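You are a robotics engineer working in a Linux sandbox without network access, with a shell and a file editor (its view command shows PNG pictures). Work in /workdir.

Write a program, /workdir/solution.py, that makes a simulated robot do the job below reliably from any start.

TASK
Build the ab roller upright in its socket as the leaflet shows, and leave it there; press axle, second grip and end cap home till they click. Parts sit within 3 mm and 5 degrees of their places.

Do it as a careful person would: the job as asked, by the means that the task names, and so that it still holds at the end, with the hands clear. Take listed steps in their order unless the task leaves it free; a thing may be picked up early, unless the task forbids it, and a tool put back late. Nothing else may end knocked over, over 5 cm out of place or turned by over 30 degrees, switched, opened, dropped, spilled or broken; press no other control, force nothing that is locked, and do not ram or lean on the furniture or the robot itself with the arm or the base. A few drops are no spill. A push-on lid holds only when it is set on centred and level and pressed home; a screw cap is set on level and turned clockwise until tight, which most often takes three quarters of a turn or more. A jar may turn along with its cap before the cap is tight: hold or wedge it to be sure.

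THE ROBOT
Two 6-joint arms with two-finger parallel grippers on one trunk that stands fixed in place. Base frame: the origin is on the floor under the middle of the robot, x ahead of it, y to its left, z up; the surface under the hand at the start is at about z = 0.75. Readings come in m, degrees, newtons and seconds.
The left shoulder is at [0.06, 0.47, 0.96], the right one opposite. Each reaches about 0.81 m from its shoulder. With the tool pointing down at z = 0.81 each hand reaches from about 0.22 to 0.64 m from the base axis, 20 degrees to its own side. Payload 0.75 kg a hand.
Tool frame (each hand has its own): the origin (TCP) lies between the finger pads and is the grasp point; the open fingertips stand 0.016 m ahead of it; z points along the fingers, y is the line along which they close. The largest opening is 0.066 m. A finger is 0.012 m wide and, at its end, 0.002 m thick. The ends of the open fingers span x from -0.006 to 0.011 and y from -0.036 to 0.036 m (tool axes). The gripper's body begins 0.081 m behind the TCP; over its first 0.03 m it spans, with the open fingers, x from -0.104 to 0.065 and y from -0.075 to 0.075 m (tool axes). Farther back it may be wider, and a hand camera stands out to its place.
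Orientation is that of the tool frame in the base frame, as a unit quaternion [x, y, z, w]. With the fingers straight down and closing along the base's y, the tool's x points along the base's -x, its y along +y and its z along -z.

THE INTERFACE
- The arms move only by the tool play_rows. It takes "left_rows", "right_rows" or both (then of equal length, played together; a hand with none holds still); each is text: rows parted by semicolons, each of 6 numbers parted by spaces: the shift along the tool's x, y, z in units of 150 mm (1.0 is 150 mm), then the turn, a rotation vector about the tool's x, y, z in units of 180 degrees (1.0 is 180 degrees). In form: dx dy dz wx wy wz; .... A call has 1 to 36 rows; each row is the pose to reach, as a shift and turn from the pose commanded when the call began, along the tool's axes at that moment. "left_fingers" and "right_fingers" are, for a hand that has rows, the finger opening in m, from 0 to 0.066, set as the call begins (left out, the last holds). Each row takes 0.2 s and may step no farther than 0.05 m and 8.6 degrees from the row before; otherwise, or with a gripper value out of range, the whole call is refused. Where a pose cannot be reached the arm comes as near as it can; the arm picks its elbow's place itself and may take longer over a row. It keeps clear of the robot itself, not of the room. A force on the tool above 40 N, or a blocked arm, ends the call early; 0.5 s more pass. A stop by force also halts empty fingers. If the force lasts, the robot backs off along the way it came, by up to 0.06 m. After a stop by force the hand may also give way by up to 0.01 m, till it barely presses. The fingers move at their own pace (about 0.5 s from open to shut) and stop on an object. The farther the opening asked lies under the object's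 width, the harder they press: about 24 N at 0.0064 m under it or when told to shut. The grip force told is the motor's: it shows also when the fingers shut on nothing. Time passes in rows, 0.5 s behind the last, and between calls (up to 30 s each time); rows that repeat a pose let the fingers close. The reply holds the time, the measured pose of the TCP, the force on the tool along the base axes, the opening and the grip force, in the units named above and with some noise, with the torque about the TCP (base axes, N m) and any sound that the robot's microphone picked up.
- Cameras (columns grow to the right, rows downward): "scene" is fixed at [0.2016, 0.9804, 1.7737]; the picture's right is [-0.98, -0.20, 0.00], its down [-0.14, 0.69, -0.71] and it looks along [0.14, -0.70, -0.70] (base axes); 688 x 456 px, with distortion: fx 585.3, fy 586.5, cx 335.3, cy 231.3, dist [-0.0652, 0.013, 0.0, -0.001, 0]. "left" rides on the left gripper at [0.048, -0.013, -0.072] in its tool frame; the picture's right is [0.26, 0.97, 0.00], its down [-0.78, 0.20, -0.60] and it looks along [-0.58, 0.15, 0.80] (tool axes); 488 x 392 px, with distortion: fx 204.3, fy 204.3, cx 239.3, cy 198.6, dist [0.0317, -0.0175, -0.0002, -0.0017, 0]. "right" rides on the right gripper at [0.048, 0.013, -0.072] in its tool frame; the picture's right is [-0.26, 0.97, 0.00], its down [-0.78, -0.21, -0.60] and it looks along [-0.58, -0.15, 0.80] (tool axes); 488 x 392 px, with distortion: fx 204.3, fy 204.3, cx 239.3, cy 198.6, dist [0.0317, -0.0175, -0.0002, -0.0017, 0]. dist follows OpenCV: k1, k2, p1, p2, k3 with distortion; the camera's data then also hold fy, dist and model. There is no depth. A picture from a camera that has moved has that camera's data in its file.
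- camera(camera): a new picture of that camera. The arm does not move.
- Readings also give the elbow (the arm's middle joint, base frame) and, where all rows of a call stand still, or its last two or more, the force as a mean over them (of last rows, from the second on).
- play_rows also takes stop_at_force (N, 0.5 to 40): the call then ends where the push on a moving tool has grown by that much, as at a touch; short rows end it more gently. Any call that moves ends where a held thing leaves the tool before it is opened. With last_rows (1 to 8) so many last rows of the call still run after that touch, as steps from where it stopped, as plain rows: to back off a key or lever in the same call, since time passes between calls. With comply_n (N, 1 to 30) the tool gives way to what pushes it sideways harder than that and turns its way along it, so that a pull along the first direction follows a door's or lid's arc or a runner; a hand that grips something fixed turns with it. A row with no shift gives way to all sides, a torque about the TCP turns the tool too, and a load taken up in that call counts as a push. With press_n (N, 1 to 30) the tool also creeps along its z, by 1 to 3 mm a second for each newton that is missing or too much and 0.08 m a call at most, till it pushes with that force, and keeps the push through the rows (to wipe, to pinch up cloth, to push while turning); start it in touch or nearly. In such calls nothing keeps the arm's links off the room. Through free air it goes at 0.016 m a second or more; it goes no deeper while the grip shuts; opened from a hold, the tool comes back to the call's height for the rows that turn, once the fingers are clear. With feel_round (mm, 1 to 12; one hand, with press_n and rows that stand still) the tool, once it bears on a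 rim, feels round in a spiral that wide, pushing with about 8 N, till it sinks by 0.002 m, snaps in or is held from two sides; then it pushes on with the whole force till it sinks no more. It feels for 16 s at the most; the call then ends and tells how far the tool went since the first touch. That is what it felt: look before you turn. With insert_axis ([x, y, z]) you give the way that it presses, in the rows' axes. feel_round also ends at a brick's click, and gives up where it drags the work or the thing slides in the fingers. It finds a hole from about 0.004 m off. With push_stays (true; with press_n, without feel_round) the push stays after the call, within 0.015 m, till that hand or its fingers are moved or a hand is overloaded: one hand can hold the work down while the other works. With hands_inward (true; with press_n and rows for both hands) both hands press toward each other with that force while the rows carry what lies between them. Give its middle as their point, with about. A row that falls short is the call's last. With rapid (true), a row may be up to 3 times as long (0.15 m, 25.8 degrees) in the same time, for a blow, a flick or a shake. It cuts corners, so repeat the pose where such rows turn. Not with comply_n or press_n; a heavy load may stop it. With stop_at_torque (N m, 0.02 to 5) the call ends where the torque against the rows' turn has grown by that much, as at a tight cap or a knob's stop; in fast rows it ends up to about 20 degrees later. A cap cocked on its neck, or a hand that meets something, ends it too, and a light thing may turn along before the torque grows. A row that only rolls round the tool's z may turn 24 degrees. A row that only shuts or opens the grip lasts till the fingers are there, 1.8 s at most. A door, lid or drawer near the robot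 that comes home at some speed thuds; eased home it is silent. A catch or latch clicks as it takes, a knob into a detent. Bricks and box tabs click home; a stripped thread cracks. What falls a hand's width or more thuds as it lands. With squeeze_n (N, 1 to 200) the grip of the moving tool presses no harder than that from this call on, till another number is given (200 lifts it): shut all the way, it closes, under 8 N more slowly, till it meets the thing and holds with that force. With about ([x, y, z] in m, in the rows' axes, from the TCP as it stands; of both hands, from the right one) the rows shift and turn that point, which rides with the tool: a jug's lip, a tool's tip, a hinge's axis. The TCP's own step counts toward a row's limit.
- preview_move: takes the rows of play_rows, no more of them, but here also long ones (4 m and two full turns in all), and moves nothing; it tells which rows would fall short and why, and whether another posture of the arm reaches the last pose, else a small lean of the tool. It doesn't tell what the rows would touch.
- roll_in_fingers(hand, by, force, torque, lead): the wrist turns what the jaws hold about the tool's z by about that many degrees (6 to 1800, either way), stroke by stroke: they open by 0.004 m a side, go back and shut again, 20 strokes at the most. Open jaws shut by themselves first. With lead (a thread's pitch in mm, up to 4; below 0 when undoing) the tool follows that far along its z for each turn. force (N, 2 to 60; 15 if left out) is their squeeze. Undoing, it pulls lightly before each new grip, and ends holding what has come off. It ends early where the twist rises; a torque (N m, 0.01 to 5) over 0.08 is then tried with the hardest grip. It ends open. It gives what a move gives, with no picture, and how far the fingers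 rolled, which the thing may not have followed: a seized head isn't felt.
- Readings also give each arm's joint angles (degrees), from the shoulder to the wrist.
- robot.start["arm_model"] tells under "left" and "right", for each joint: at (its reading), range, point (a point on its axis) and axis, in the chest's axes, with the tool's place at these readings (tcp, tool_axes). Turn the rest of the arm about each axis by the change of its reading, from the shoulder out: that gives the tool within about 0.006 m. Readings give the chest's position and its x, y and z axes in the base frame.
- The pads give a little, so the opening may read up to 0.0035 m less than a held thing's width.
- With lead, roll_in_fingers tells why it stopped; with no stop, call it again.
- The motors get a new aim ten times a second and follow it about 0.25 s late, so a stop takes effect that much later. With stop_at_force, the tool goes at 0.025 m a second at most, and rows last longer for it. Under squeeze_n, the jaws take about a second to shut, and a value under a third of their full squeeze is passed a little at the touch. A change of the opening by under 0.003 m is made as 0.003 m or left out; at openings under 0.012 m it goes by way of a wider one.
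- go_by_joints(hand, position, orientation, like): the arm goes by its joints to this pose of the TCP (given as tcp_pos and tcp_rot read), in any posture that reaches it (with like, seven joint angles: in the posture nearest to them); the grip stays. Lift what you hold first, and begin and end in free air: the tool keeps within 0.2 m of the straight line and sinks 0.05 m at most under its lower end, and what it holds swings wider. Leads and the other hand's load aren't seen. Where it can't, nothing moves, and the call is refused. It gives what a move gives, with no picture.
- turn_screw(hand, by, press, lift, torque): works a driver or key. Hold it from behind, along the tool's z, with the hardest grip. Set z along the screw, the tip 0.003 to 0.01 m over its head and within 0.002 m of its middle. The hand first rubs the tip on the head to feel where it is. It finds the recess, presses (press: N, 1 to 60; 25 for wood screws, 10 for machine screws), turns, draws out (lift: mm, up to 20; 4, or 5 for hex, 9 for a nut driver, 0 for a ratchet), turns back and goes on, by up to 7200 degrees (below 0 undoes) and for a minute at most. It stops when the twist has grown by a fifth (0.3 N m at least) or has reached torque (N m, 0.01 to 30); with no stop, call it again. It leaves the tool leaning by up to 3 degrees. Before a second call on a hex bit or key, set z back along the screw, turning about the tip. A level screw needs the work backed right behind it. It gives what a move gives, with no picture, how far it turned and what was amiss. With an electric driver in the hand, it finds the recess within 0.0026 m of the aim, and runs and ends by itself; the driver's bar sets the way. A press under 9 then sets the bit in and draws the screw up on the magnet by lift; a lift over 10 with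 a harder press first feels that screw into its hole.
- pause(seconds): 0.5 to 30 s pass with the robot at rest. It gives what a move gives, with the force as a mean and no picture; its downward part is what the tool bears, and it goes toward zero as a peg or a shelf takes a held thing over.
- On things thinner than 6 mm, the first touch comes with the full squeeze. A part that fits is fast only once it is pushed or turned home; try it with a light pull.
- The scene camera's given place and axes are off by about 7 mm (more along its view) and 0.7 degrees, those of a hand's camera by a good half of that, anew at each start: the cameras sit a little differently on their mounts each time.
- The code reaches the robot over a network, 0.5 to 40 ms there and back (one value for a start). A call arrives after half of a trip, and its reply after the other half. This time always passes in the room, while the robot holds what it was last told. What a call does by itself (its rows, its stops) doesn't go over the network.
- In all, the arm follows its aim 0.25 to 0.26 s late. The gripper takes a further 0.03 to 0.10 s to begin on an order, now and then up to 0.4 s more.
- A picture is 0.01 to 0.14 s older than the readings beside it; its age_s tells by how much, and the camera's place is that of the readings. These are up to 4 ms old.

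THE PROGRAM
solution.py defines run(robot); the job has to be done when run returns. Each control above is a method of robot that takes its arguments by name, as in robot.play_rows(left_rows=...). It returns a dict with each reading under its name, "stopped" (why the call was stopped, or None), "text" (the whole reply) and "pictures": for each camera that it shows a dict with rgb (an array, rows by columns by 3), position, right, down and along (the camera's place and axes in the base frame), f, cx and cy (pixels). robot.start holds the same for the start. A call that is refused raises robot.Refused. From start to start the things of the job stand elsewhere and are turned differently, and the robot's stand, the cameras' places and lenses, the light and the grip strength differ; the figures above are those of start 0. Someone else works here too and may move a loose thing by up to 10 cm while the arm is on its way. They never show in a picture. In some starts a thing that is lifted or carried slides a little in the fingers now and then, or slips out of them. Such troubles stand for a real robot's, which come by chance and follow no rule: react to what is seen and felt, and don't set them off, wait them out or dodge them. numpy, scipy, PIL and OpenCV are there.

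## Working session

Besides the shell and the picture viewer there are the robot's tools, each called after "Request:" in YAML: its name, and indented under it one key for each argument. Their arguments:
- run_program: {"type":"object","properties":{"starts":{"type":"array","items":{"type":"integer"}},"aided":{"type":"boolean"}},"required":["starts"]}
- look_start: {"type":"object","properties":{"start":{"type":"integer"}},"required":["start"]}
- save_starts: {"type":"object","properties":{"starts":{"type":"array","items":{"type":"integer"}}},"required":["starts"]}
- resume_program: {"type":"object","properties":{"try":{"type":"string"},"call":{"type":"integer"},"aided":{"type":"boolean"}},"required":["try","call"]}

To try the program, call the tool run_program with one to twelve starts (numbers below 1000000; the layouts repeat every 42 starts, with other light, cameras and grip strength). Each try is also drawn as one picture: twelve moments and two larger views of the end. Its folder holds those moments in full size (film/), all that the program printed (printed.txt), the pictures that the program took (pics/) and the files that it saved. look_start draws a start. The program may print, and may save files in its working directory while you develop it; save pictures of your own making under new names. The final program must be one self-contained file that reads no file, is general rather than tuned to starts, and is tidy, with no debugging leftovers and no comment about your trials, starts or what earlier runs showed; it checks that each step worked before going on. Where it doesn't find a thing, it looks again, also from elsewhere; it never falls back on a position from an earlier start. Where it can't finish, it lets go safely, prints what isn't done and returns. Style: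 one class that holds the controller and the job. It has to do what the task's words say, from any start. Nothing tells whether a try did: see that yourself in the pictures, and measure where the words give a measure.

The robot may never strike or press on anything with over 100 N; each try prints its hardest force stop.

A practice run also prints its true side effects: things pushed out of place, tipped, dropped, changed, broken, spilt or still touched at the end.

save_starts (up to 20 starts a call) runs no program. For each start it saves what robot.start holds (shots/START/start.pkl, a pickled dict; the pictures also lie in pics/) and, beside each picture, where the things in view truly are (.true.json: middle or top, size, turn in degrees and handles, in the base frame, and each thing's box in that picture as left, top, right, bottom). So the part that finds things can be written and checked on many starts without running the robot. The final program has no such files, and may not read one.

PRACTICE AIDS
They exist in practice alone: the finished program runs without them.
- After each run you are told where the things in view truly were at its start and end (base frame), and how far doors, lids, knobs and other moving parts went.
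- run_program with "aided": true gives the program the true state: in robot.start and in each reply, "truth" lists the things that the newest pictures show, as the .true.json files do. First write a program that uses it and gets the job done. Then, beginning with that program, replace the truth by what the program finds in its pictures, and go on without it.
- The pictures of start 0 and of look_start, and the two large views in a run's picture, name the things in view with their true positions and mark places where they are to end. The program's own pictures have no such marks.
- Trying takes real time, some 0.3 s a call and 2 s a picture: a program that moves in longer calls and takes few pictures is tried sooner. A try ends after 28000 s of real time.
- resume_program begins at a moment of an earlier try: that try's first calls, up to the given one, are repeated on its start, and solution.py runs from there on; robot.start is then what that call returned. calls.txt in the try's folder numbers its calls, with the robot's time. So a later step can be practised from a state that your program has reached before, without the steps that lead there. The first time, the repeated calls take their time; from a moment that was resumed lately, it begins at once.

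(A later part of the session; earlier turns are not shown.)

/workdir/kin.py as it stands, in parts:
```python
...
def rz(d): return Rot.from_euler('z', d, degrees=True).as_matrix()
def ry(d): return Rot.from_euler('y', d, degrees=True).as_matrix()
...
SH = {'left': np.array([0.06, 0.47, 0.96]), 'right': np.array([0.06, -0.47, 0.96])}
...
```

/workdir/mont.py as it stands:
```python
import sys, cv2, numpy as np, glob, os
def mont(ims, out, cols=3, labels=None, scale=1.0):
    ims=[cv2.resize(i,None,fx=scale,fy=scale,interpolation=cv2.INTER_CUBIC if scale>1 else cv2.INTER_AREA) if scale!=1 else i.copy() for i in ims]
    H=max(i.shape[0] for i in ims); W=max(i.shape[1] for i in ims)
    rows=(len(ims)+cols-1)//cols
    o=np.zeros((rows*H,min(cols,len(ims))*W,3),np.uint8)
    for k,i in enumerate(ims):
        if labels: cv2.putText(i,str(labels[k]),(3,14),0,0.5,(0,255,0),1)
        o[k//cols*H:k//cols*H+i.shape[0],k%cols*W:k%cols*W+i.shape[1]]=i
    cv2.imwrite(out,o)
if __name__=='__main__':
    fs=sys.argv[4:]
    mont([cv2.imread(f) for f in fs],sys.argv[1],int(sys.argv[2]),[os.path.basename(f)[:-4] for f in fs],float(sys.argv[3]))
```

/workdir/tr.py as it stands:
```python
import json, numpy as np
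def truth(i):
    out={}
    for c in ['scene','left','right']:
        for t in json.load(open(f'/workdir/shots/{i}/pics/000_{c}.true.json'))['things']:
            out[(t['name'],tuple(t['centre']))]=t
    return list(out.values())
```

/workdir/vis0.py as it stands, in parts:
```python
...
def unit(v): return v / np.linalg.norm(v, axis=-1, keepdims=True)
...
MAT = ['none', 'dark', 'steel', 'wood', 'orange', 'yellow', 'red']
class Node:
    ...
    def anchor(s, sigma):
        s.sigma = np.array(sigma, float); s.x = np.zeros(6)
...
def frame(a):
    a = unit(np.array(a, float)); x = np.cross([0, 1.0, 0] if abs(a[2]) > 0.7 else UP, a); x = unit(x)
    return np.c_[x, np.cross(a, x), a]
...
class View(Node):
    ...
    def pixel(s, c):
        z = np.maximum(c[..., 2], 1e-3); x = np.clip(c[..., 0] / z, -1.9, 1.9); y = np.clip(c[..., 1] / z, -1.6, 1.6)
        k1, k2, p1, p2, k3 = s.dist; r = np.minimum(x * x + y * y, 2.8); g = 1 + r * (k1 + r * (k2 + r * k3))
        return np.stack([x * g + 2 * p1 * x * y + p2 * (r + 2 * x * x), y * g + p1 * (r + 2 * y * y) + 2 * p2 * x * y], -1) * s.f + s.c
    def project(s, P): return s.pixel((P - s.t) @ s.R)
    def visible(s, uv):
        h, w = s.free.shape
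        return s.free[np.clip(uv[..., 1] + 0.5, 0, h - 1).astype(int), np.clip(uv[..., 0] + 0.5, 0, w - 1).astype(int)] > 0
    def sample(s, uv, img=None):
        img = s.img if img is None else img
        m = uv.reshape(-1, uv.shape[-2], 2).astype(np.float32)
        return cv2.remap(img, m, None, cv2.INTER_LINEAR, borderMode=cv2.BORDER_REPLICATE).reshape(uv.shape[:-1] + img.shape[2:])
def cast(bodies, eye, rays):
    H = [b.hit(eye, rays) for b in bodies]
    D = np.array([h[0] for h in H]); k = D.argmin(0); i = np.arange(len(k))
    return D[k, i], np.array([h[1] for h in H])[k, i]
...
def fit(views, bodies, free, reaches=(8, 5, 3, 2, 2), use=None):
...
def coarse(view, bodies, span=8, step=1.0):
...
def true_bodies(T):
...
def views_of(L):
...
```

View /workdir/v/a.png

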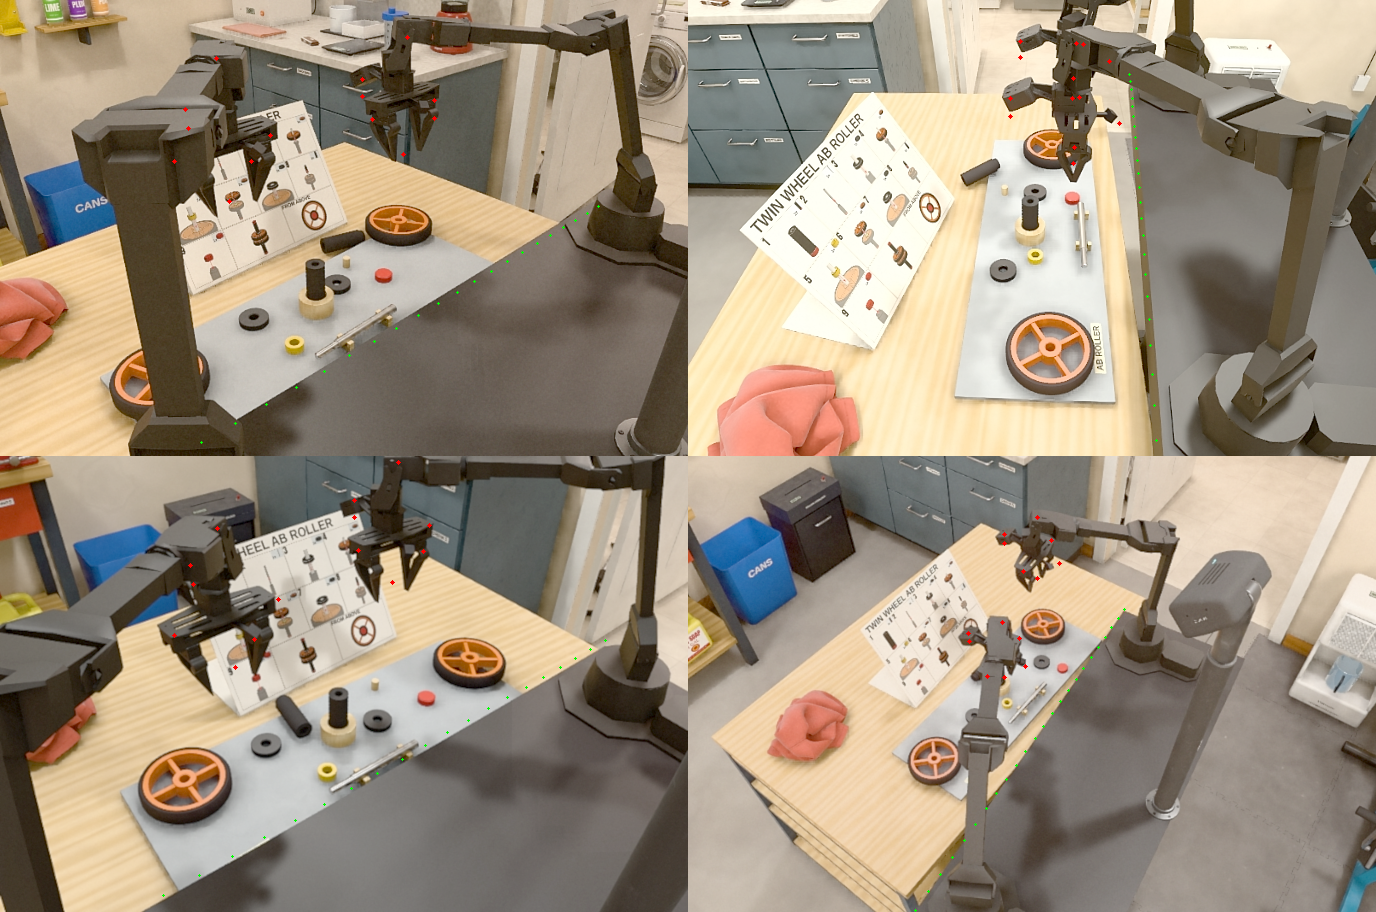

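```bash
cd /workdir
cat > an6.py <<'E'
import pickle
from vis0 import *
from tr import truth
from kin import rz,ry,SH
from scipy.optimize import least_squares
from mont import mont
np.set_printoptions(precision=2,suppress=True,linewidth=200)
S={m:[] for m in MAT+['board','table']}
for i in range(40):
    d=pickle.load(open(f'shots/{i}/start.pkl','rb')); T=truth(i); B=true_bodies(T); b=[t for t in T if 'board' in t['name']][0]
    for h in ('left','right'):
        v=View(d['pictures'][h],h,(np.array(d[h+'_tcp_pos']),Rot.from_quat(d[h+'_tcp_rot']).as_matrix()))
        v.free=cv2.erode(v.free,np.ones((35,35),np.uint8))
        if coarse(v,B)<.6: continue
        v.anchor([.01]*3+[.05]*3); o=fit([v],B,[v],(8,5,3,2),[x for x in B if x.kind!='axle'])
        if o is None or np.median(abs(o[0]))>.5: continue
        yy,xx=np.mgrid[0:392:2,0:488:2]; r=np.c_[(np.c_[xx.ravel(),yy.ravel()]-v.c)/v.f,np.ones(xx.size)]; uv=v.pixel(r); ray=unit(r)@v.R.T
        _,m=cast(B,v.t,ray); P=v.t+ray*((.762-v.t[2])/ray[:,2])[:,None]; l=(P-b['centre'])@rz(b['yaw']+90)
        m[(m==0)&(abs(l[:,0])<.12)&(abs(l[:,1])<.36)]=7; m[(m==0)&(l[:,0]>.145)&(l[:,0]<.17)&(abs(l[:,1])<.36)]=8
        c=v.sample(uv.reshape(xx.shape+(2,))); vis=v.visible(uv).reshape(xx.shape); m=m.reshape(xx.shape)
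        if (vis&(m==7)).sum()<50: continue
        wb=np.median(c[vis&(m==7)],0); ref=np.percentile(v.img.max(-1),80)
        for k,n in enumerate(MAT+['board','table']):
            M=(cv2.erode((m==k).astype(np.uint8),np.ones((2,2) if k==5 else (3,3),np.uint8))>0)&vis
            if M.sum()>4:
                a=cv2.cvtColor(c[M][None],cv2.COLOR_RGB2HSV)[0]; w=cv2.cvtColor((c[M]/wb)[None].astype(np.float32),cv2.COLOR_RGB2HSV)[0]
                a[:,0]=(a[:,0]+90)%360-90; w[:,0]=(w[:,0]+90)%360-90; a[:,2]/=ref
                S[n].append(np.percentile(np.c_[a,w],[15,50,85],axis=0))
for n in list(S)[1:]:
    A=np.array(S[n]); print(n,len(A),'lo',np.percentile(A[:,0],3,axis=0),'med',np.median(A[:,1],0),'hi',np.percentile(A[:,2],97,axis=0))
D=pickle.load(open('poses.pkl','rb'))
def res(x):
    o=[]
    for d in D:
        h=d['h']; q=np.array(d['read'][h+'_joint angles'])[[0,1,3,4,5,6]]*([1]*6 if h=='right' else [-1,1,1,-1,1,-1])
        A=rz(q[0]); F=A@ry(q[1]+q[2]); R=F@rz(q[3])@ry(q[4])@rz(q[5])
        o.append(SH[h]+x[0]*(A@ry(q[1]+x[3]))[:,2]+x[1]*F[:,2]+R@[x[4],x[5],x[2]]-d['read'][h+'_tcp_pos'])
    return np.ravel(o)*1000
r=least_squares(res,[.306,.3,.2,11.2,0,0]); print(r.x.round(5).tolist(),r.fun.std())
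for h in ('left','right'): print(np.std([-d['tcp']@d['tool'] for d in D if d['h']==h],0)*1000,np.mean([-d['tcp']@d['tool'] for d in D if d['h']==h],0)*1000)
ims=[]
for st in (8,16,33):
    L=pickle.load(open(f'runs/008_start{st}/log.pkl','rb')); V={v.i:v for v in views_of(L)}; b=[t for t in truth(st) if 'board' in t['name']][0]
    X,Y=np.meshgrid(np.arange(.3,-.16,-.001),np.arange(.25,-.25,-.001),indexing='ij'); P=np.stack([X,Y,0*X],-1)@rz(b['yaw']+90).T+[*b['centre'][:2],.782]
    st_=[]
    for d in D:
        if d['st']==st:
            v=V[d['i']]; v.R,v.t=d['R'],d['t']; uv=v.project(P); c=v.sample(uv); c[~v.visible(uv)]=np.nan; st_.append(c.astype(np.float16))
    im=(np.nan_to_num(np.nanmean(np.array(st_,np.float32),0))[...,::-1]*255).astype(np.uint8).copy()
    im[::50,::2]=0; im[::2,::50]=0
    ims.append(im)
mont(ims,'v/a.png',3)
E
time python3 an6.py 2>&1 | grep -v Warn
```

```text
dark 69 lo [-74.52   0.02   0.04 -69.1    0.02   0.06] med [28.2   0.15  0.22 18.4   0.13  0.27] hi [252.75   0.76   0.49 249.82   0.74   0.58]
steel 49 lo [-42.83   0.     0.45 -34.98   0.01   0.56] med [34.56  0.05  0.92 26.29  0.07  1.1 ] hi [243.56   0.23   1.26 216.74   0.2    1.55]
wood 47 lo [33.56  0.3   0.56 34.55  0.35  0.67] med [37.49  0.43  0.93 36.11  0.44  1.14] hi [42.59  0.65  1.09 40.66  0.62  1.35]
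orange 58 lo [15.49  0.5   0.44 15.25  0.48  0.52] med [20.33  0.83  0.85 20.28  0.83  1.04] hi [24.8   1.    1.24 24.28  1.    1.6 ]
yellow 52 lo [39.73  0.43  0.55 41.18  0.42  0.65] med [45.38  0.67  1.11 44.17  0.67  1.33] hi [53.64  0.98  1.3  52.03  0.98  1.64]
red 41 lo [-0.86  0.51  0.61  1.57  0.52  0.74] med [3.64 0.73 1.04 3.33 0.73 1.28] hi [6.98 0.92 1.14 6.82 0.92 1.45]
board 69 lo [  3.53   0.01   0.58 -25.49   0.     0.77] med [177.41   0.04   0.85 184.14   0.01   1.01] hi [229.2    0.14   1.01 239.45   0.04   1.13]
table 68 lo [29.71  0.28  0.72 31.93  0.34  0.81] med [34.9   0.42  1.05 33.57  0.43  1.29] hi [43.81  0.52  1.22 38.69  0.5   1.5 ]
[0.30583, 0.30009, 0.19976, 11.20707, -7e-05, 1e-05] 0.2528634149791236
[0.16 0.16 0.16] [ 49.26 -12.74 -71.85]
[0.15 0.16 0.14] [ 47.76  14.87 -72.43]
real	0m21.359s
user	0m20.150s
sys	0m1.975s
```

View /workdir/v/a.png

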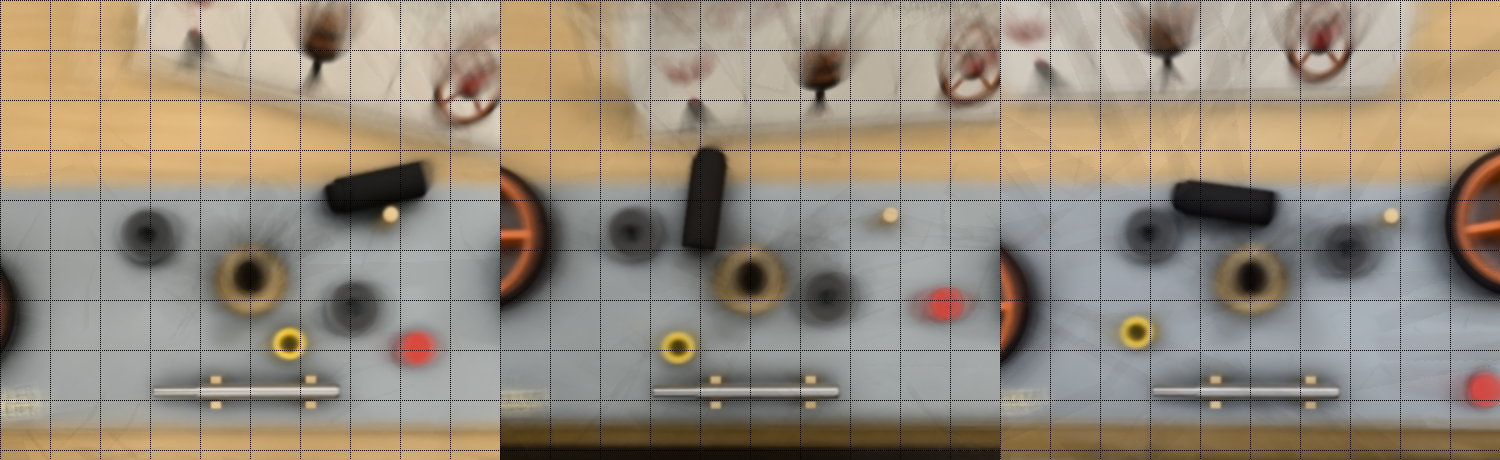

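```bash
cd /workdir; mkdir -p src; cat > src/a_geom.py <<'E'
"""Build the twin-wheel ab roller upright in its socket.

The hand cameras first survey the board. The parts have known shapes, so the same
pictures also calibrate each arm's joint offsets and camera mount. Every part is then
picked by the hand that suits it best and lined up over the stack while the other hand
watches from the side. Lengths are in metres, angles in radians, poses are 4 x 4 matrices.
"""
from types import SimpleNamespace as Record

import cv2
import numpy as np
from scipy.spatial.transform import Rotation

MM = 0.001
DEG = np.pi / 180
X, Y, Z = np.eye(3)

# ---------------------------------------------------------------- the robot

SIDES = {"left": 1, "right": -1}
SHOULDER = np.array([0.06, 0.47, 0.96])
UPPER_ARM, FOREARM, HAND, CROOK = 0.30583, 0.30009, 0.19976, 11.207 * DEG
JOINT_LOW = np.array([-110, -70, 27, -168, 13, -168]) * DEG
JOINT_HIGH = np.array([110, 67, 160, 168, 102, 168]) * DEG
JOINT_PLAY = np.array([0.1, 0.65, 0.3, 0.15, 0.28, 0.12]) * DEG  # half the friction dead band
JOINT_STIFFNESS = np.array([43, 265, 227, 78, 37, 10.0])  # N m / rad
WIDE_OPEN = 0.066

# Tool-frame geometry in mm. For a finger, y counts outward from its pad.
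FINGER_EDGE = np.array([(13.03, 11.8, -6.01), (8.67, 0.36, 17.56), (-1.18, -0.05, 16.56),
                        (-20.74, 5.31, -38.14)]) * MM - Z * MM
FINGER_HULL = np.array([(-4, -1.5, 18), (10, -1.5, 18), (-4, 3, 18), (10, 3, 18), (-31, 1, -62),
                        (20, 0, -62), (22, 32, -34), (23, 38, -50), (25, 32, -70), (-22, 36, -36)]) * MM
FINGER_BALLS = np.array([(7.5, 1, 15, 1.5), (-1.5, 1, 15, 1.5), (6, 4, 6, 4), (-1, 4, 6, 4), (4, 7, -6, 8),
                         (-3, 7, -6, 8), (0, 12, -22, 15), (-2, 19, -40, 21), (-4, 19, -60, 25)]) * MM
BODY_BALLS = np.array([(0, -56, -98, 32), (0, -20, -102, 30), (0, 20, -102, 30), (0, 56, -98, 32),
                       (0, 0, -140, 42), (0, 0, -190, 45), (-45, 0, -118, 26), (-85, 0, -118, 36),
                       (56, 0, -82, 26)]) * MM

# ---------------------------------------------------------------- the kit

TABLE_Z, BOARD_Z = 0.750, 0.762
NOTHING, DARK, STEEL, WOOD, ORANGE, YELLOW, RED = range(7)

# Every part is turned about its z axis: a list of (material, closed profile of (r, z) in mm).
SHAPES = {
    "socket": [(WOOD, [(18.8, 0), (31.9, 0), (31.9, 33.8), (18.8, 33.8)])],
    "stack": [(DARK, [(0, 0), (17.1, 0), (17.1, 96), (17.4, 100), (0, 100)])],
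    "axle": [(STEEL, [(0, 0), (4.7, 0), (6, 1.3), (6, 45), (8, 45), (8, 184.5), (5.7, 187), (0, 187)])],
    "guard": [(DARK, [(9, 0), (26, 0), (27.1, 1.1), (27.1, 10.9), (26, 12), (9, 12), (8.3, 11), (8.3, 1)])],
    "wheel": [(ORANGE, [(8.5, 0), (17, 0), (17, 28), (8.5, 28)]),
              (ORANGE, [(55, 0.7), (65.8, 0.7), (65.8, 27.3), (55, 27.3)]),
              (DARK, [(65.8, 0.7), (71.7, 0), (75.2, 4.6), (75.2, 23.4), (71.7, 28), (65.8, 27.3)])],
    "spacer": [(YELLOW, [(8.5, 0), (15, 0), (15.7, 1), (15.7, 15), (15, 16), (8.5, 16)])],
    "grip": [(DARK, [(0, 0), (17.1, 0), (17.1, 86), (14, 86), (14, 95), (12.5, 97), (0, 97)])],
    "cap": [(RED, [(0, 0), (17.3, 0), (17.3, 11.7), (15.3, 14), (0, 14)])],
}
LYING = ("axle", "grip")
# The leaflet's steps: the part and the height of its lower end above the board.
STEPS = [("axle", 0.055), ("guard", 0.100), ("wheel", 0.112), ("spacer", 0.140),
         ("wheel", 0.156), ("guard", 0.184), ("grip", 0.196), ("cap", 0.282)]
PRESSED = ("axle", "grip", "cap")
# Where a part is held: its width there, heights on its axis, and depth on the pads (tool z).
HOLDS = {"axle": (0.016, (0.105, 0.125), 0.004), "guard": (0.054, (0.007, 0.009), 0.010),
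         "wheel": (0.034, (0.021,), 0.006), "spacer": (0.031, (0.010,), 0.009),
         "grip": (0.034, (0.045, 0.060, 0.072), 0.005), "cap": (0.0346, (0.008, 0.010), 0.010)}
# The board and what is fixed to it, in its own frame: origin at the socket, x away from the robot.
BOARD_MIDDLE, BOARD_HALF = np.array([-0.02, 0, -0.006]), np.array([0.13, 0.37, 0.006])
FIXTURES = [((0.065, -0.14, 0.011), (0.008, 0.008, 0.012)), ((-0.112, 0.035, 0.011), (0.017, 0.006, 0.012)),
            ((-0.112, -0.06, 0.011), (0.017, 0.006, 0.012))]
CRADLE = np.array([-0.111, 0.005, 0.018])

CELL = 0.002
GRID = np.stack(np.meshgrid(np.arange(0.14, 0.84, CELL), np.arange(-0.7, 0.7, CELL), indexing="ij"), -1)


# ---------------------------------------------------------------- geometry

def unit(v):
    return v / np.maximum(np.linalg.norm(v, axis=-1, keepdims=True), 1e-12)


def shift(offset):
    offset = np.asarray(offset, float)
    pose = np.tile(np.eye(4), offset.shape[:-1] + (1, 1))
    pose[..., :3, 3] = offset
    return pose


def turn(axis, angle):
    """Pose(s) turned about a coordinate axis."""
    angle = np.asarray(angle, float)
    i, j = (np.argmax(axis) + 1) % 3, (np.argmax(axis) + 2) % 3
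    pose = np.tile(np.eye(4), angle.shape + (1, 1))
    pose[..., i, i] = pose[..., j, j] = np.cos(angle)
    pose[..., j, i] = np.sin(angle)
    pose[..., i, j] = -np.sin(angle)
    return pose


def pose_of(position, axes):
    pose = shift(position)
    pose[..., :3, :3] = axes
    return pose


def twist(motion, pivot):
    """The pose change for a shift and a rotation vector about a pivot."""
    return pose_of(pivot + motion[:3], Rotation.from_rotvec(motion[3:]).as_matrix()) @ shift(-pivot)


def apply(pose, points):
    return points @ np.swapaxes(pose[..., :3, :3], -1, -2) + (
        pose[:3, 3] if pose.ndim == 2 else pose[..., None, :3, 3])


def local(pose, points):
    return (points - pose[:3, 3]) @ pose[:3, :3]


def lattice(*axes):
    return np.stack(np.meshgrid(*axes, indexing="ij"), -1).reshape(-1, len(axes))


def ramp(value, zero, one):
    return np.clip((value - zero) / (one - zero), 0, 1)


def wrap(angle, period=2 * np.pi):
    return (angle + period / 2) % period - period / 2


def heading(v):
    return np.arctan2(v[..., 1], v[..., 0])


# ---------------------------------------------------------------- kinematics

def links(arm, q):
    """Frames at the shoulder, the elbow, the wrist and the tool."""
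    base = shift(arm.shoulder) @ turn(Z, q[..., 0])
    elbow = base @ turn(Y, q[..., 1] + CROOK) @ shift(UPPER_ARM * Z) @ turn(Y, q[..., 2] - CROOK)
    wrist = elbow @ shift(FOREARM * Z) @ turn(Z, q[..., 3]) @ turn(Y, q[..., 4])
    return base, elbow, wrist, wrist @ shift(HAND * Z) @ turn(Z, q[..., 5])


def forward(arm, q):
    return links(arm, q)[3]


def inverse(arm, tool):
    """Joint angles for tool poses, with the elbow up and the wrist bent forward."""
    wrist = tool[..., :3, 3] - HAND * tool[..., :3, 2] - arm.shoulder
    cosine = ((wrist ** 2).sum(-1) - UPPER_ARM ** 2 - FOREARM ** 2) / (2 * UPPER_ARM * FOREARM)
    bend = np.arccos(np.clip(cosine, -1, 1))
    lean = (np.arctan2(np.hypot(wrist[..., 0], wrist[..., 1]), wrist[..., 2])
            - np.arctan2(FOREARM * np.sin(bend), UPPER_ARM + FOREARM * np.cos(bend)))
    m = turn(Y, -lean - bend) @ turn(Z, -heading(wrist)) @ tool
    return np.stack([heading(wrist), lean - CROOK, bend + CROOK, heading(m[..., 2]),
                     np.arccos(np.clip(m[..., 2, 2], -1, 1)), np.arctan2(m[..., 2, 1], -m[..., 2, 0])], -1)


def jacobian(arm, q):
    base, elbow, wrist, tool = links(arm, q)
    joints = [(base, 2), (base, 1), (elbow, 1), (elbow, 2), (wrist, 1), (wrist, 2)]
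    return np.array([np.r_[np.cross(f[:3, k], tool[:3, 3] - f[:3, 3]), f[:3, k]] for f, k in joints]).T


def strain(q):
    """How awkward postures are: 0 when easy, infinite when out of reach."""
    cost = (2 * ramp(q[..., 2], 55 * DEG, 27 * DEG) ** 2 + 2 * ramp(q[..., 4], 30 * DEG, 13 * DEG) ** 2
            + ramp(np.abs(q[..., [3, 5]]).max(-1), 145 * DEG, 168 * DEG) + 0.1 * np.abs(q[..., [3, 5]]).sum(-1))
    return np.where(((q > JOINT_LOW) & (q < JOINT_HIGH)).all(-1), cost, np.inf)


def arm_balls(arm, q, opening):
    """Balls that cover the arm: centres (postures, balls, 3) and radii. The fingers come first."""
    base, elbow, wrist, tool = links(arm, np.atleast_2d(q))
    finger = FINGER_BALLS + [0, opening / 2, 0, 0]
    hand = np.vstack([finger, finger * [1, -1, 1, 1], BODY_BALLS])
    u = np.linspace(0.1, 1, 5)[:, None]
    bones = [a[:, None, :3, 3] * (1 - u) + b[:, None, :3, 3] * u for a, b in ((wrist, elbow), (base, elbow))]
    return np.concatenate([apply(tool, hand[:, :3])] + bones, 1), np.r_[hand[:, 3], np.full(10, 0.05)]


# ---------------------------------------------------------------- parts

def segments(kind, height=0.0):
    """A part's profile as rows of r0, z0, r1, z1, material."""
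    return np.array([[*(np.array(profile[k - 1] + profile[k]) * MM + [0, height, 0, height]), material]
                     for material, profile in SHAPES[kind] for k in range(len(profile))])


def new_part(kind, pose):
    profile = segments(kind)
    radius, length = profile[:, :2].max(0)
    return Record(kind=kind, pose=pose, profile=profile, radius=radius, length=length, spokes=None,
                  drums=[(radius, 0.0, length)], pivot=Z * length / 2, carrier=None)


def middle(part):
    return apply(part.pose, Z * part.length / 2)


def part_balls(part):
    """Balls that roughly fill a part, in its own frame: centres and one radius."""
    radius = min(part.radius, part.length / 2)
    u = np.linspace(0, 1, 16)
    out = part.radius - radius
    return np.c_[out * np.cos(2 * np.pi * u), out * np.sin(2 * np.pi * u),
                 radius + u * (part.length - 2 * radius)], radius


def outside(excess):
    """Signed distance from how far a point lies beyond each pair of faces."""
    return np.linalg.norm(np.maximum(excess, 0), axis=-1) + np.minimum(excess.max(-1), 0)


def part_distance(part, points):
    p = local(part.pose, points)
    r, z = np.hypot(p[..., 0], p[..., 1]), p[..., 2]
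    return np.min([outside(np.stack([r - radius, np.maximum(low - z, z - high)], -1))
                   for radius, low, high in part.drums], 0)


def box_distance(box, points):
    pose, half = box
    return outside(np.abs(local(pose, points)) - half)


def ray_hits(part, eye, rays):
    """Depth and material where rays from the eye first meet a part."""
    o, rays = local(part.pose, eye), rays @ part.pose[:3, :3]
    depth, material = np.full(len(rays), np.inf), np.zeros(len(rays), int)
    away = o - Z * part.length / 2
    near = away @ away - (rays @ away) ** 2 < part.radius ** 2 + part.length ** 2 / 4
    if near.any():
        dx, dy, dz = rays[near].T[..., None]
        r0, z0, r1, z1, stuff = part.profile.T
        flat = np.abs(z1 - z0) < 1e-9
        slope = (r1 - r0) / np.where(flat, 1, z1 - z0)
        width = r0 + slope * (o[2] - z0)
        a = dx ** 2 + dy ** 2 - (slope * dz) ** 2
        b = o[0] * dx + o[1] * dy - width * slope * dz
        with np.errstate(all="ignore"):
            root = np.sqrt(b * b - a * (o[0] ** 2 + o[1] ** 2 - width ** 2))
            t = (z0 - o[2]) / dz
            r = np.hypot(o[0] + t * dx, o[1] + t * dy)
            hits = np.where(flat & (t > 0) & ((r - r0) * (r - r1) <= 0), t, np.inf)
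            for t in ((-b - root) / a, (-b + root) / a):
                z = o[2] + t * dz
                hits = np.minimum(hits, np.where(~flat & (t > 0) & ((z - z0) * (z - z1) <= 0), t, np.inf))
        depth[near] = hits.min(1)
        material[near] = np.where(np.isfinite(depth[near]), stuff[hits.argmin(1)], NOTHING)
    return depth, material


def cast(parts, eye, rays):
    depth, material = np.array([ray_hits(part, eye, rays) for part in parts]).transpose(1, 0, 2)
    first = depth.argmin(0), np.arange(len(rays))
    return depth[first], material[first].astype(int)


E
cat > src/b_vision.py <<'E'
# ---------------------------------------------------------------- pictures

def colour_maps(image):
    """How much each pixel looks like each material, 0 to 1. The layer of NOTHING holds the brightness."""
    hue, saturation, value = cv2.split(cv2.cvtColor(cv2.GaussianBlur(image, (0, 0), 0.6), cv2.COLOR_RGB2HSV))
    hue = (hue + 90) % 360 - 90
    light = value / np.percentile(value, 85)
    vivid = ramp(saturation, 0.35, 0.5) * ramp(light, 0.2, 0.35)
    return np.stack([
        value,
        ramp(light, 0.58, 0.42) * ramp(saturation * light, 0.22, 0.12),
        ramp(light, 0.42, 0.55) * ramp(saturation, 0.29, 0.2),
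        ramp(hue, 22, 29) * ramp(hue, 60, 50) * ramp(saturation, 0.15, 0.32) * ramp(light, 0.25, 0.4),
        vivid * ramp(hue, 8, 13) * ramp(hue, 32, 27),
        vivid * ramp(hue + 15 * (saturation - 0.6), 38, 43) * ramp(hue, 72, 62),
        vivid * ramp(hue, -22, -12) * ramp(hue, 14, 9)], -1).astype(np.float32)


def pixel(lens, points):
    """Pixels of points given in the camera's frame."""
    depth = np.maximum(points[..., 2], MM)
    x, y = np.clip(points[..., 0] / depth, -9, 9), np.clip(points[..., 1] / depth, -9, 9)
    k1, k2, p1, p2, k3 = lens.distortion
    r2 = np.minimum(x * x + y * y, 2.8)
    gain = 1 + r2 * (k1 + r2 * (k2 + r2 * k3))
    return np.stack([x * gain + 2 * p1 * x * y + p2 * (r2 + 2 * x * x),
                     y * gain + 2 * p2 * x * y + p1 * (r2 + 2 * y * y)], -1) * lens.focal + lens.centre


def project(view, points):
    return pixel(view.lens, local(view.pose, points))


def sample(image, pixels):
    spots = pixels.reshape(-1, pixels.shape[-2], 2).astype(np.float32)
    values = cv2.remap(image, spots, None, cv2.INTER_LINEAR, borderMode=cv2.BORDER_REPLICATE)
    return values.reshape(pixels.shape[:-1] + image.shape[2:])


def hide_fingers(mask, lens, tool, opening):
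    """Blank the fingers of a tool, whose pose is given in the camera's frame."""
    for side in (-1, 1):
        corners = apply(tool, (FINGER_HULL + Y * opening / 2) * [1, side, 1])
        corners = corners[corners[:, 2] > 0.004]
        if len(corners) > 2:
            cv2.fillConvexPoly(mask, cv2.convexHull(pixel(lens, corners).astype(np.int32)), 0)


def open_mask(lens, tool, opening):
    mask = np.zeros(lens.size, np.float32)
    mask[3:-3, 3:-3] = 1
    hide_fingers(mask, lens, tool, opening)
    return mask


def camera_offset(view, brightness):
    """Where the camera sits against its stated place, judged by the open fingers' outline."""
    u = np.r_[np.linspace(0, 0.92, 14), np.linspace(1.2, 1.8, 6), np.linspace(2.05, 2.99, 20)]
    k, tool = u.astype(int), np.linalg.inv(view.arm.stated_mount)
    along = FINGER_EDGE[k + 1] - FINGER_EDGE[k]
    edge = FINGER_EDGE[k] + (u - k)[:, None] * along + Y * view.opening / 2
    best = np.zeros(3)
    for span, count, gap in ((16 * MM, 27, 3.0), (1.5 * MM, 13, 1.0)):
        offsets = best + lattice(*[np.linspace(-span, span, count)] * 3)
        score = 0
        for side in (-1, 1):
            at, ahead = (pixel(view.lens, apply(tool, p * [1, side, 1] - offsets[:, None]))
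                         for p in (edge, edge + 0.01 * along))
            out = unit(ahead - at)[..., ::-1] * [-side, side] * gap
            score = score + (sample(brightness, at + out) - sample(brightness, at - out)).mean(1)
        best = offsets[score.argmax()]
    return best


def contour(part, view):
    """Points and tangents on a part's rims and flanks, about three pixels apart."""
    eye = local(part.pose, view.pose[:3, 3])
    density = view.lens.focal[0] / max(0.05, np.linalg.norm(eye - Z * part.length / 2)) / 3
    points, tangents = [], []
    for r0, z0, r1, z1, _ in part.profile:
        if r1 > 0:
            a = np.linspace(0, 2 * np.pi, int(np.clip(2 * np.pi * r1 * density, 12, 120)), endpoint=False)
            points.append(np.c_[r1 * np.cos(a), r1 * np.sin(a), np.full(len(a), z1)])
            tangents.append(np.c_[-np.sin(a), np.cos(a), np.zeros(len(a))])
        if abs(z1 - z0) > 0.005 and np.hypot(*eye[:2]) > max(r0, r1):
            count = int(np.clip(abs(z1 - z0) * density, 1, 60))
            u = (np.arange(count) + 0.5) / count
            r = r0 + u * (r1 - r0)
            for side in (-1, 1):
                a = heading(eye) + side * np.arccos(r / np.hypot(*eye[:2]))
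                points.append(np.c_[r * np.cos(a), r * np.sin(a), z0 + u * (z1 - z0)])
                tangents.append(np.tile(Z, (count, 1)))
    return apply(part.pose, np.vstack(points)), np.vstack(tangents) @ part.pose[:3, :3].T


def outline(view, part, scene):
    """Where a part should show a border of its colour: points, outward pixel normals, materials."""
    points, tangents = contour(part, view)
    keep = sample(view.mask, project(view, points)) > 0.9
    points, tangents = points[keep], tangents[keep]
    eye = view.pose[:3, 3]
    rays = unit(points - eye)
    across = unit(np.cross(rays, tangents))
    scene = [part] + [other for other in scene if other is not part]
    (depth_a, a), (depth_b, b) = (cast(scene, eye, rays + side * 0.001 * across) for side in (-1, 1))
    keep = (a != b) & (np.abs(np.minimum(depth_a, depth_b) - np.linalg.norm(points - eye, axis=1)) < 0.012)
    flip = (b == DARK) | ((a != DARK) & (b > a))
    material = np.where(flip, b, a)
    keep &= material != ORANGE  # spokes, which are not modelled, break these borders up
    at = project(view, points)
    normals = unit(project(view, points + 1e-4 * tangents) - at)[:, ::-1] * [-1, 1]
    outward = ((project(view, points + 1e-4 * across) - at) * normals).sum(1) > 0
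    normals[outward == flip] *= -1
    return points[keep], normals[keep], material[keep]


def contrast(view, at, normals, material):
    """How much the picture looks like a border of the given material at these pixels, 0 to 1."""
    inner, outer = sample(view.maps, at - 1.6 * normals), sample(view.maps, at + 1.6 * normals)
    layer = np.broadcast_to(material, inner.shape[:-1])[..., None]
    score = ramp(np.take_along_axis(inner - outer, layer, -1)[..., 0], 0, 0.6)
    darker = (outer[..., NOTHING] - inner[..., NOTHING]) / (outer[..., NOTHING] + 0.08)
    score = np.where(material == DARK, ramp(darker, 0.03, 0.35), score)
    if (material == STEEL).any():
        along = normals[..., ::-1] * [-1, 1]
        step = np.mean([sample(view.image, at + k * along + 0.6 * normals)
                        - sample(view.image, at + k * along - 0.6 * normals) for k in (-2, 0, 2)], 0)
        score = np.where(material == STEEL, np.tanh(np.linalg.norm(step, axis=-1) / 0.12), score)
    return score


def agreement(views, part, scene, moves=np.eye(4)[None]):
    """The share of a part's outline that the pictures bear out, after each of the given small moves."""
    total, count = np.zeros(len(moves)), 4
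    for view in views:
        points, normals, material = outline(view, part, scene)
        if len(points):
            at = project(view, apply(moves, points))
            total += (contrast(view, at, normals, material) * sample(view.mask, at)).sum(1)
            count += len(points)
    return total / count


def search(views, part, scene, axes, spans, steps):
    """Try a lattice of shifts and turns along the given axes, and move the part to the best."""
    motions = lattice(*[np.arange(-round(span / step), round(span / step) + 1) * step
                        for span, step in zip(spans, steps)])
    pivot = apply(part.pose, part.pivot)
    moves = pose_of(pivot + motions[:, :3] @ axes.T,
                    Rotation.from_rotvec(motions[:, 3:] @ axes.T).as_matrix()) @ shift(-pivot)
    remote = ((motions / np.maximum(spans, steps)) ** 2).sum(1)
    part.pose = moves[np.argmax(agreement(views, part, scene, moves) - 0.03 * remote)] @ part.pose


def edges(view, part, scene, reach):
    """Match a part's outline to edges within reach (pixels): points, pixels, normals, weights."""
    points, normals, material = outline(view, part, scene)
    at = project(view, points)
    if not len(points):
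        return points, at, normals, np.zeros(0)
    offsets = np.arange(-reach - 1.5, reach + 1.6, 0.5)
    line = at + offsets[:, None, None] * normals
    along = normals[:, ::-1] * [-1, 1]
    colour = np.mean([sample(view.image, line + k * along) for k in (-1, 0, 1)], 0)
    slope = np.linalg.norm(colour[3:-1] - colour[1:-3] + (colour[4:] - colour[:-4]) / 2, axis=-1) / 2
    before, here, after, offsets, line = slope[:-2], slope[1:-1], slope[2:], offsets[3:-3], line[3:-3]
    score = (np.minimum(here, 0.15 + 0.1 * here) * (here >= before) * (here > after) * sample(view.mask, line)
             * contrast(view, line, normals, material) * np.exp(-0.5 * (offsets[:, None] / reach) ** 2))
    score[(np.abs(offsets[:, None]) > 1.1) & (material == STEEL)] = 0  # steel is streaked with highlights
    best = score.argmax(0), np.arange(len(points))
    offset = offsets[best[0]] + 0.25 * ((before - after) / np.minimum(before - 2 * here + after, -1e-9))[best]
    offset += 0.2 * (material == DARK)  # blur eats into dark things
    weight = ramp(score[best], 0, 0.08)
    keep = weight > 0.15
    return points[keep], (at + offset[:, None] * normals)[keep], normals[keep], weight[keep]


def loosen(node, spread, axes=np.eye(3)):
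    """Let a fit move a part or a view by about this much along and about the given axes."""
    node.basis, node.moved = np.kron(np.eye(2), axes) * spread, np.zeros(6)
    return node


def adjust(views, parts, scene, free, reaches, match=edges):
    """Move the free nodes (parts, views, arms) until the parts' outlines lie on the pictures' edges."""
    ends = np.cumsum([0] + [len(node.moved) for node in free])
    slots = {id(node): slice(a, b) for node, a, b in zip(free, ends, ends[1:])}
    for reach in reaches:
        rows, misses, weights = [], [], []
        for view in views:
            for part in parts:
                points, found, normals, weight = match(view, part, scene, reach)
                at = project(view, points)
                pull = np.stack([((project(view, points + 1e-5 * e) - at) * normals).sum(1) / 1e-5
                                 for e in (X, Y, Z)], 1)
                block = np.zeros((len(points), ends[-1]))
                for node, sign in ((part, 1), (part.carrier, 1), (view, -1)):
                    if id(node) in slots:
                        effect = sign * np.c_[pull, np.cross(points - apply(node.pose, node.pivot), pull)]
                        block[:, slots[id(node)]] += effect @ node.basis
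                        if node is view and id(view.arm) in slots:
                            block[:, slots[id(view.arm)]] += effect @ view.link
                rows.append(block)
                misses.append(((found - at) * normals).sum(1))
                weights.append(weight)
        rows, misses, weights = np.vstack(rows), np.concatenate(misses), np.concatenate(weights)
        moved = np.concatenate([node.moved for node in free])
        step = np.zeros_like(moved)
        for scale in np.geomspace(reach, max(0.5, reach / 5), 5):
            trust = weights / (1 + ((misses - rows @ step) / scale) ** 2) ** 2 / max(1, scale) ** 2
            step = np.linalg.solve(rows.T * trust @ rows + np.eye(len(step)), rows.T @ (trust * misses) - moved)
        for node in free:
            node.moved = node.moved + step[slots[id(node)]]
        for node in parts + views:
            if id(node) in slots:
                motion = node.basis @ step[slots[id(node)]]
                if id(getattr(node, "arm", None)) in slots:
                    motion += node.link @ step[slots[id(node.arm)]]
                change = twist(motion, apply(node.pose, node.pivot))
                for rider in [node] + [part for part in parts if part.carrier is node]:
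                    rider.pose = change @ rider.pose


def from_above(view, image, height):
    """A picture laid out on the grid at a height, and where the view has something to say."""
    at = project(view, np.dstack([GRID, np.full(GRID.shape[:2], height)]))
    return sample(image, at), sample(view.mask, at)


def plan_view(views, material, height):
    """The mean of the views' colour maps on the grid, and where any of them sees it."""
    layers = [from_above(view, np.ascontiguousarray(view.maps[..., material]), height) for view in views]
    seen = sum(mask for _, mask in layers)
    return sum(layer * mask for layer, mask in layers) / (seen + 1e-3), np.minimum(seen, 1)


def mean_under(plan, stencil):
    values, seen = plan
    stencil = (stencil / stencil.sum()).astype(np.float32)
    return cv2.filter2D(values * seen, -1, stencil) / np.maximum(cv2.filter2D(seen, -1, stencil), 0.6)


def ring(inner, outer):
    r = CELL * np.hypot(*np.ogrid[-40:41, -40:41])
    return (r >= inner * MM) & (r <= outer * MM)


def bar(length, width, angle, aside=0):
    """A rectangular stencil (mm) lying along a heading, set off to its left."""
    size = int(np.hypot(length / 2, width / 2 + abs(aside)) * MM / CELL) + 1
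    x, y = np.ogrid[-size:size + 1, -size:size + 1]
    along, across = x * np.cos(angle) + y * np.sin(angle), y * np.cos(angle) - x * np.sin(angle)
    return (np.abs(along) * CELL <= length * MM / 2) & (np.abs(across * CELL - aside * MM) <= width * MM / 2)


def streak_maps(views, height):
    """Cosine and sine of twice the heading of colourless streaks, weighted by their strength."""
    total, seen = 0, 0
    for view in views:
        plain = cv2.erode(1 - view.maps[..., [DARK, WOOD, ORANGE, YELLOW, RED]].max(-1), np.ones((3, 3)))
        layers, mask = from_above(view, np.dstack([view.maps[..., NOTHING], plain]), height)
        gx, gy = np.gradient(layers[..., 0])
        total = total + np.array([gy * gy - gx * gx, -2 * gx * gy]) / (gx * gx + gy * gy + 1e-3) * layers[..., 1] * mask
        seen = seen + mask
    return [(layer / (seen + 1e-3), np.minimum(seen, 1)) for layer in total]


def likeness(views, kind):
    """How much each grid cell looks like the middle of such a part, and its heading there."""
    if kind in LYING:
        angles = np.arange(0, 180, 4 if kind == "axle" else 10) * DEG
        if kind == "axle":
            cosine, sine = streak_maps(views, 0.775)
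            scores = [mean_under((cosine[0] * float(np.cos(2 * a)) + sine[0] * float(np.sin(2 * a)), sine[1]),
                                 bar(185, 12, a)) * 2 for a in angles]
        else:
            plan = plan_view(views, DARK, 0.776)
            scores = [mean_under(plan, bar(96, 28, a)) - 0.3 * (mean_under(plan, bar(70, 12, a, 36))
                      + mean_under(plan, bar(70, 12, a, -36))) for a in angles]
        return np.max(scores, 0), angles[np.argmax(scores, 0)]
    material, height, body, around = {
        "socket": (WOOD, 0.792, (21, 30), (46, 60)), "wheel": (ORANGE, 0.789, (56, 64), (69, 78)),
        "guard": (DARK, 0.771, (12, 26), (34, 42)), "spacer": (YELLOW, 0.775, (8, 15), (26, 34)),
        "cap": (RED, 0.772, (0, 16), (28, 38))}[kind]
    plan = plan_view(views, material, height)
    score = mean_under(plan, ring(*body)) - mean_under(plan, ring(*around))
    if kind == "socket":
        score += 0.5 * (mean_under(plan_view(views, DARK, 0.8), ring(0, 15)) - 0.7)
    return score, np.zeros_like(score)


def candidates(views, kind, count, least=0.25):
    """The likeliest places of such a part, as (score, xy, heading)."""
    score, angle = likeness(views, kind)
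    found = []
    while len(found) < count and score.max() > least:
        cell = np.unravel_index(score.argmax(), score.shape)
        found.append((score[cell], GRID[cell], angle[cell]))
        score[np.linalg.norm(GRID - GRID[cell], axis=-1) < 0.035] = 0
    return found


def spoke_heading(views, pose):
    """The heading of a level wheel's spokes, within a quarter turn."""
    a, r = lattice(np.arange(360) * DEG, [0.026, 0.034, 0.042]).T
    points = apply(pose, Z * 0.019) + np.c_[r * np.cos(a), r * np.sin(a), 0 * a]
    total, seen = np.zeros(90), np.full(90, 1e-3)
    for view in views:
        at = project(view, points)
        maps, mask = sample(view.maps, at), sample(view.mask, at)
        total += (maps[:, ORANGE] * maps[:, NOTHING] * mask).reshape(4, 90, 3).sum((0, 2))
        seen += mask.reshape(4, 90, 3).sum((0, 2))
    return np.angle((total / seen * np.exp(4j * np.arange(90) * DEG)).sum()) / 4


E
```

```text
(no output)
```

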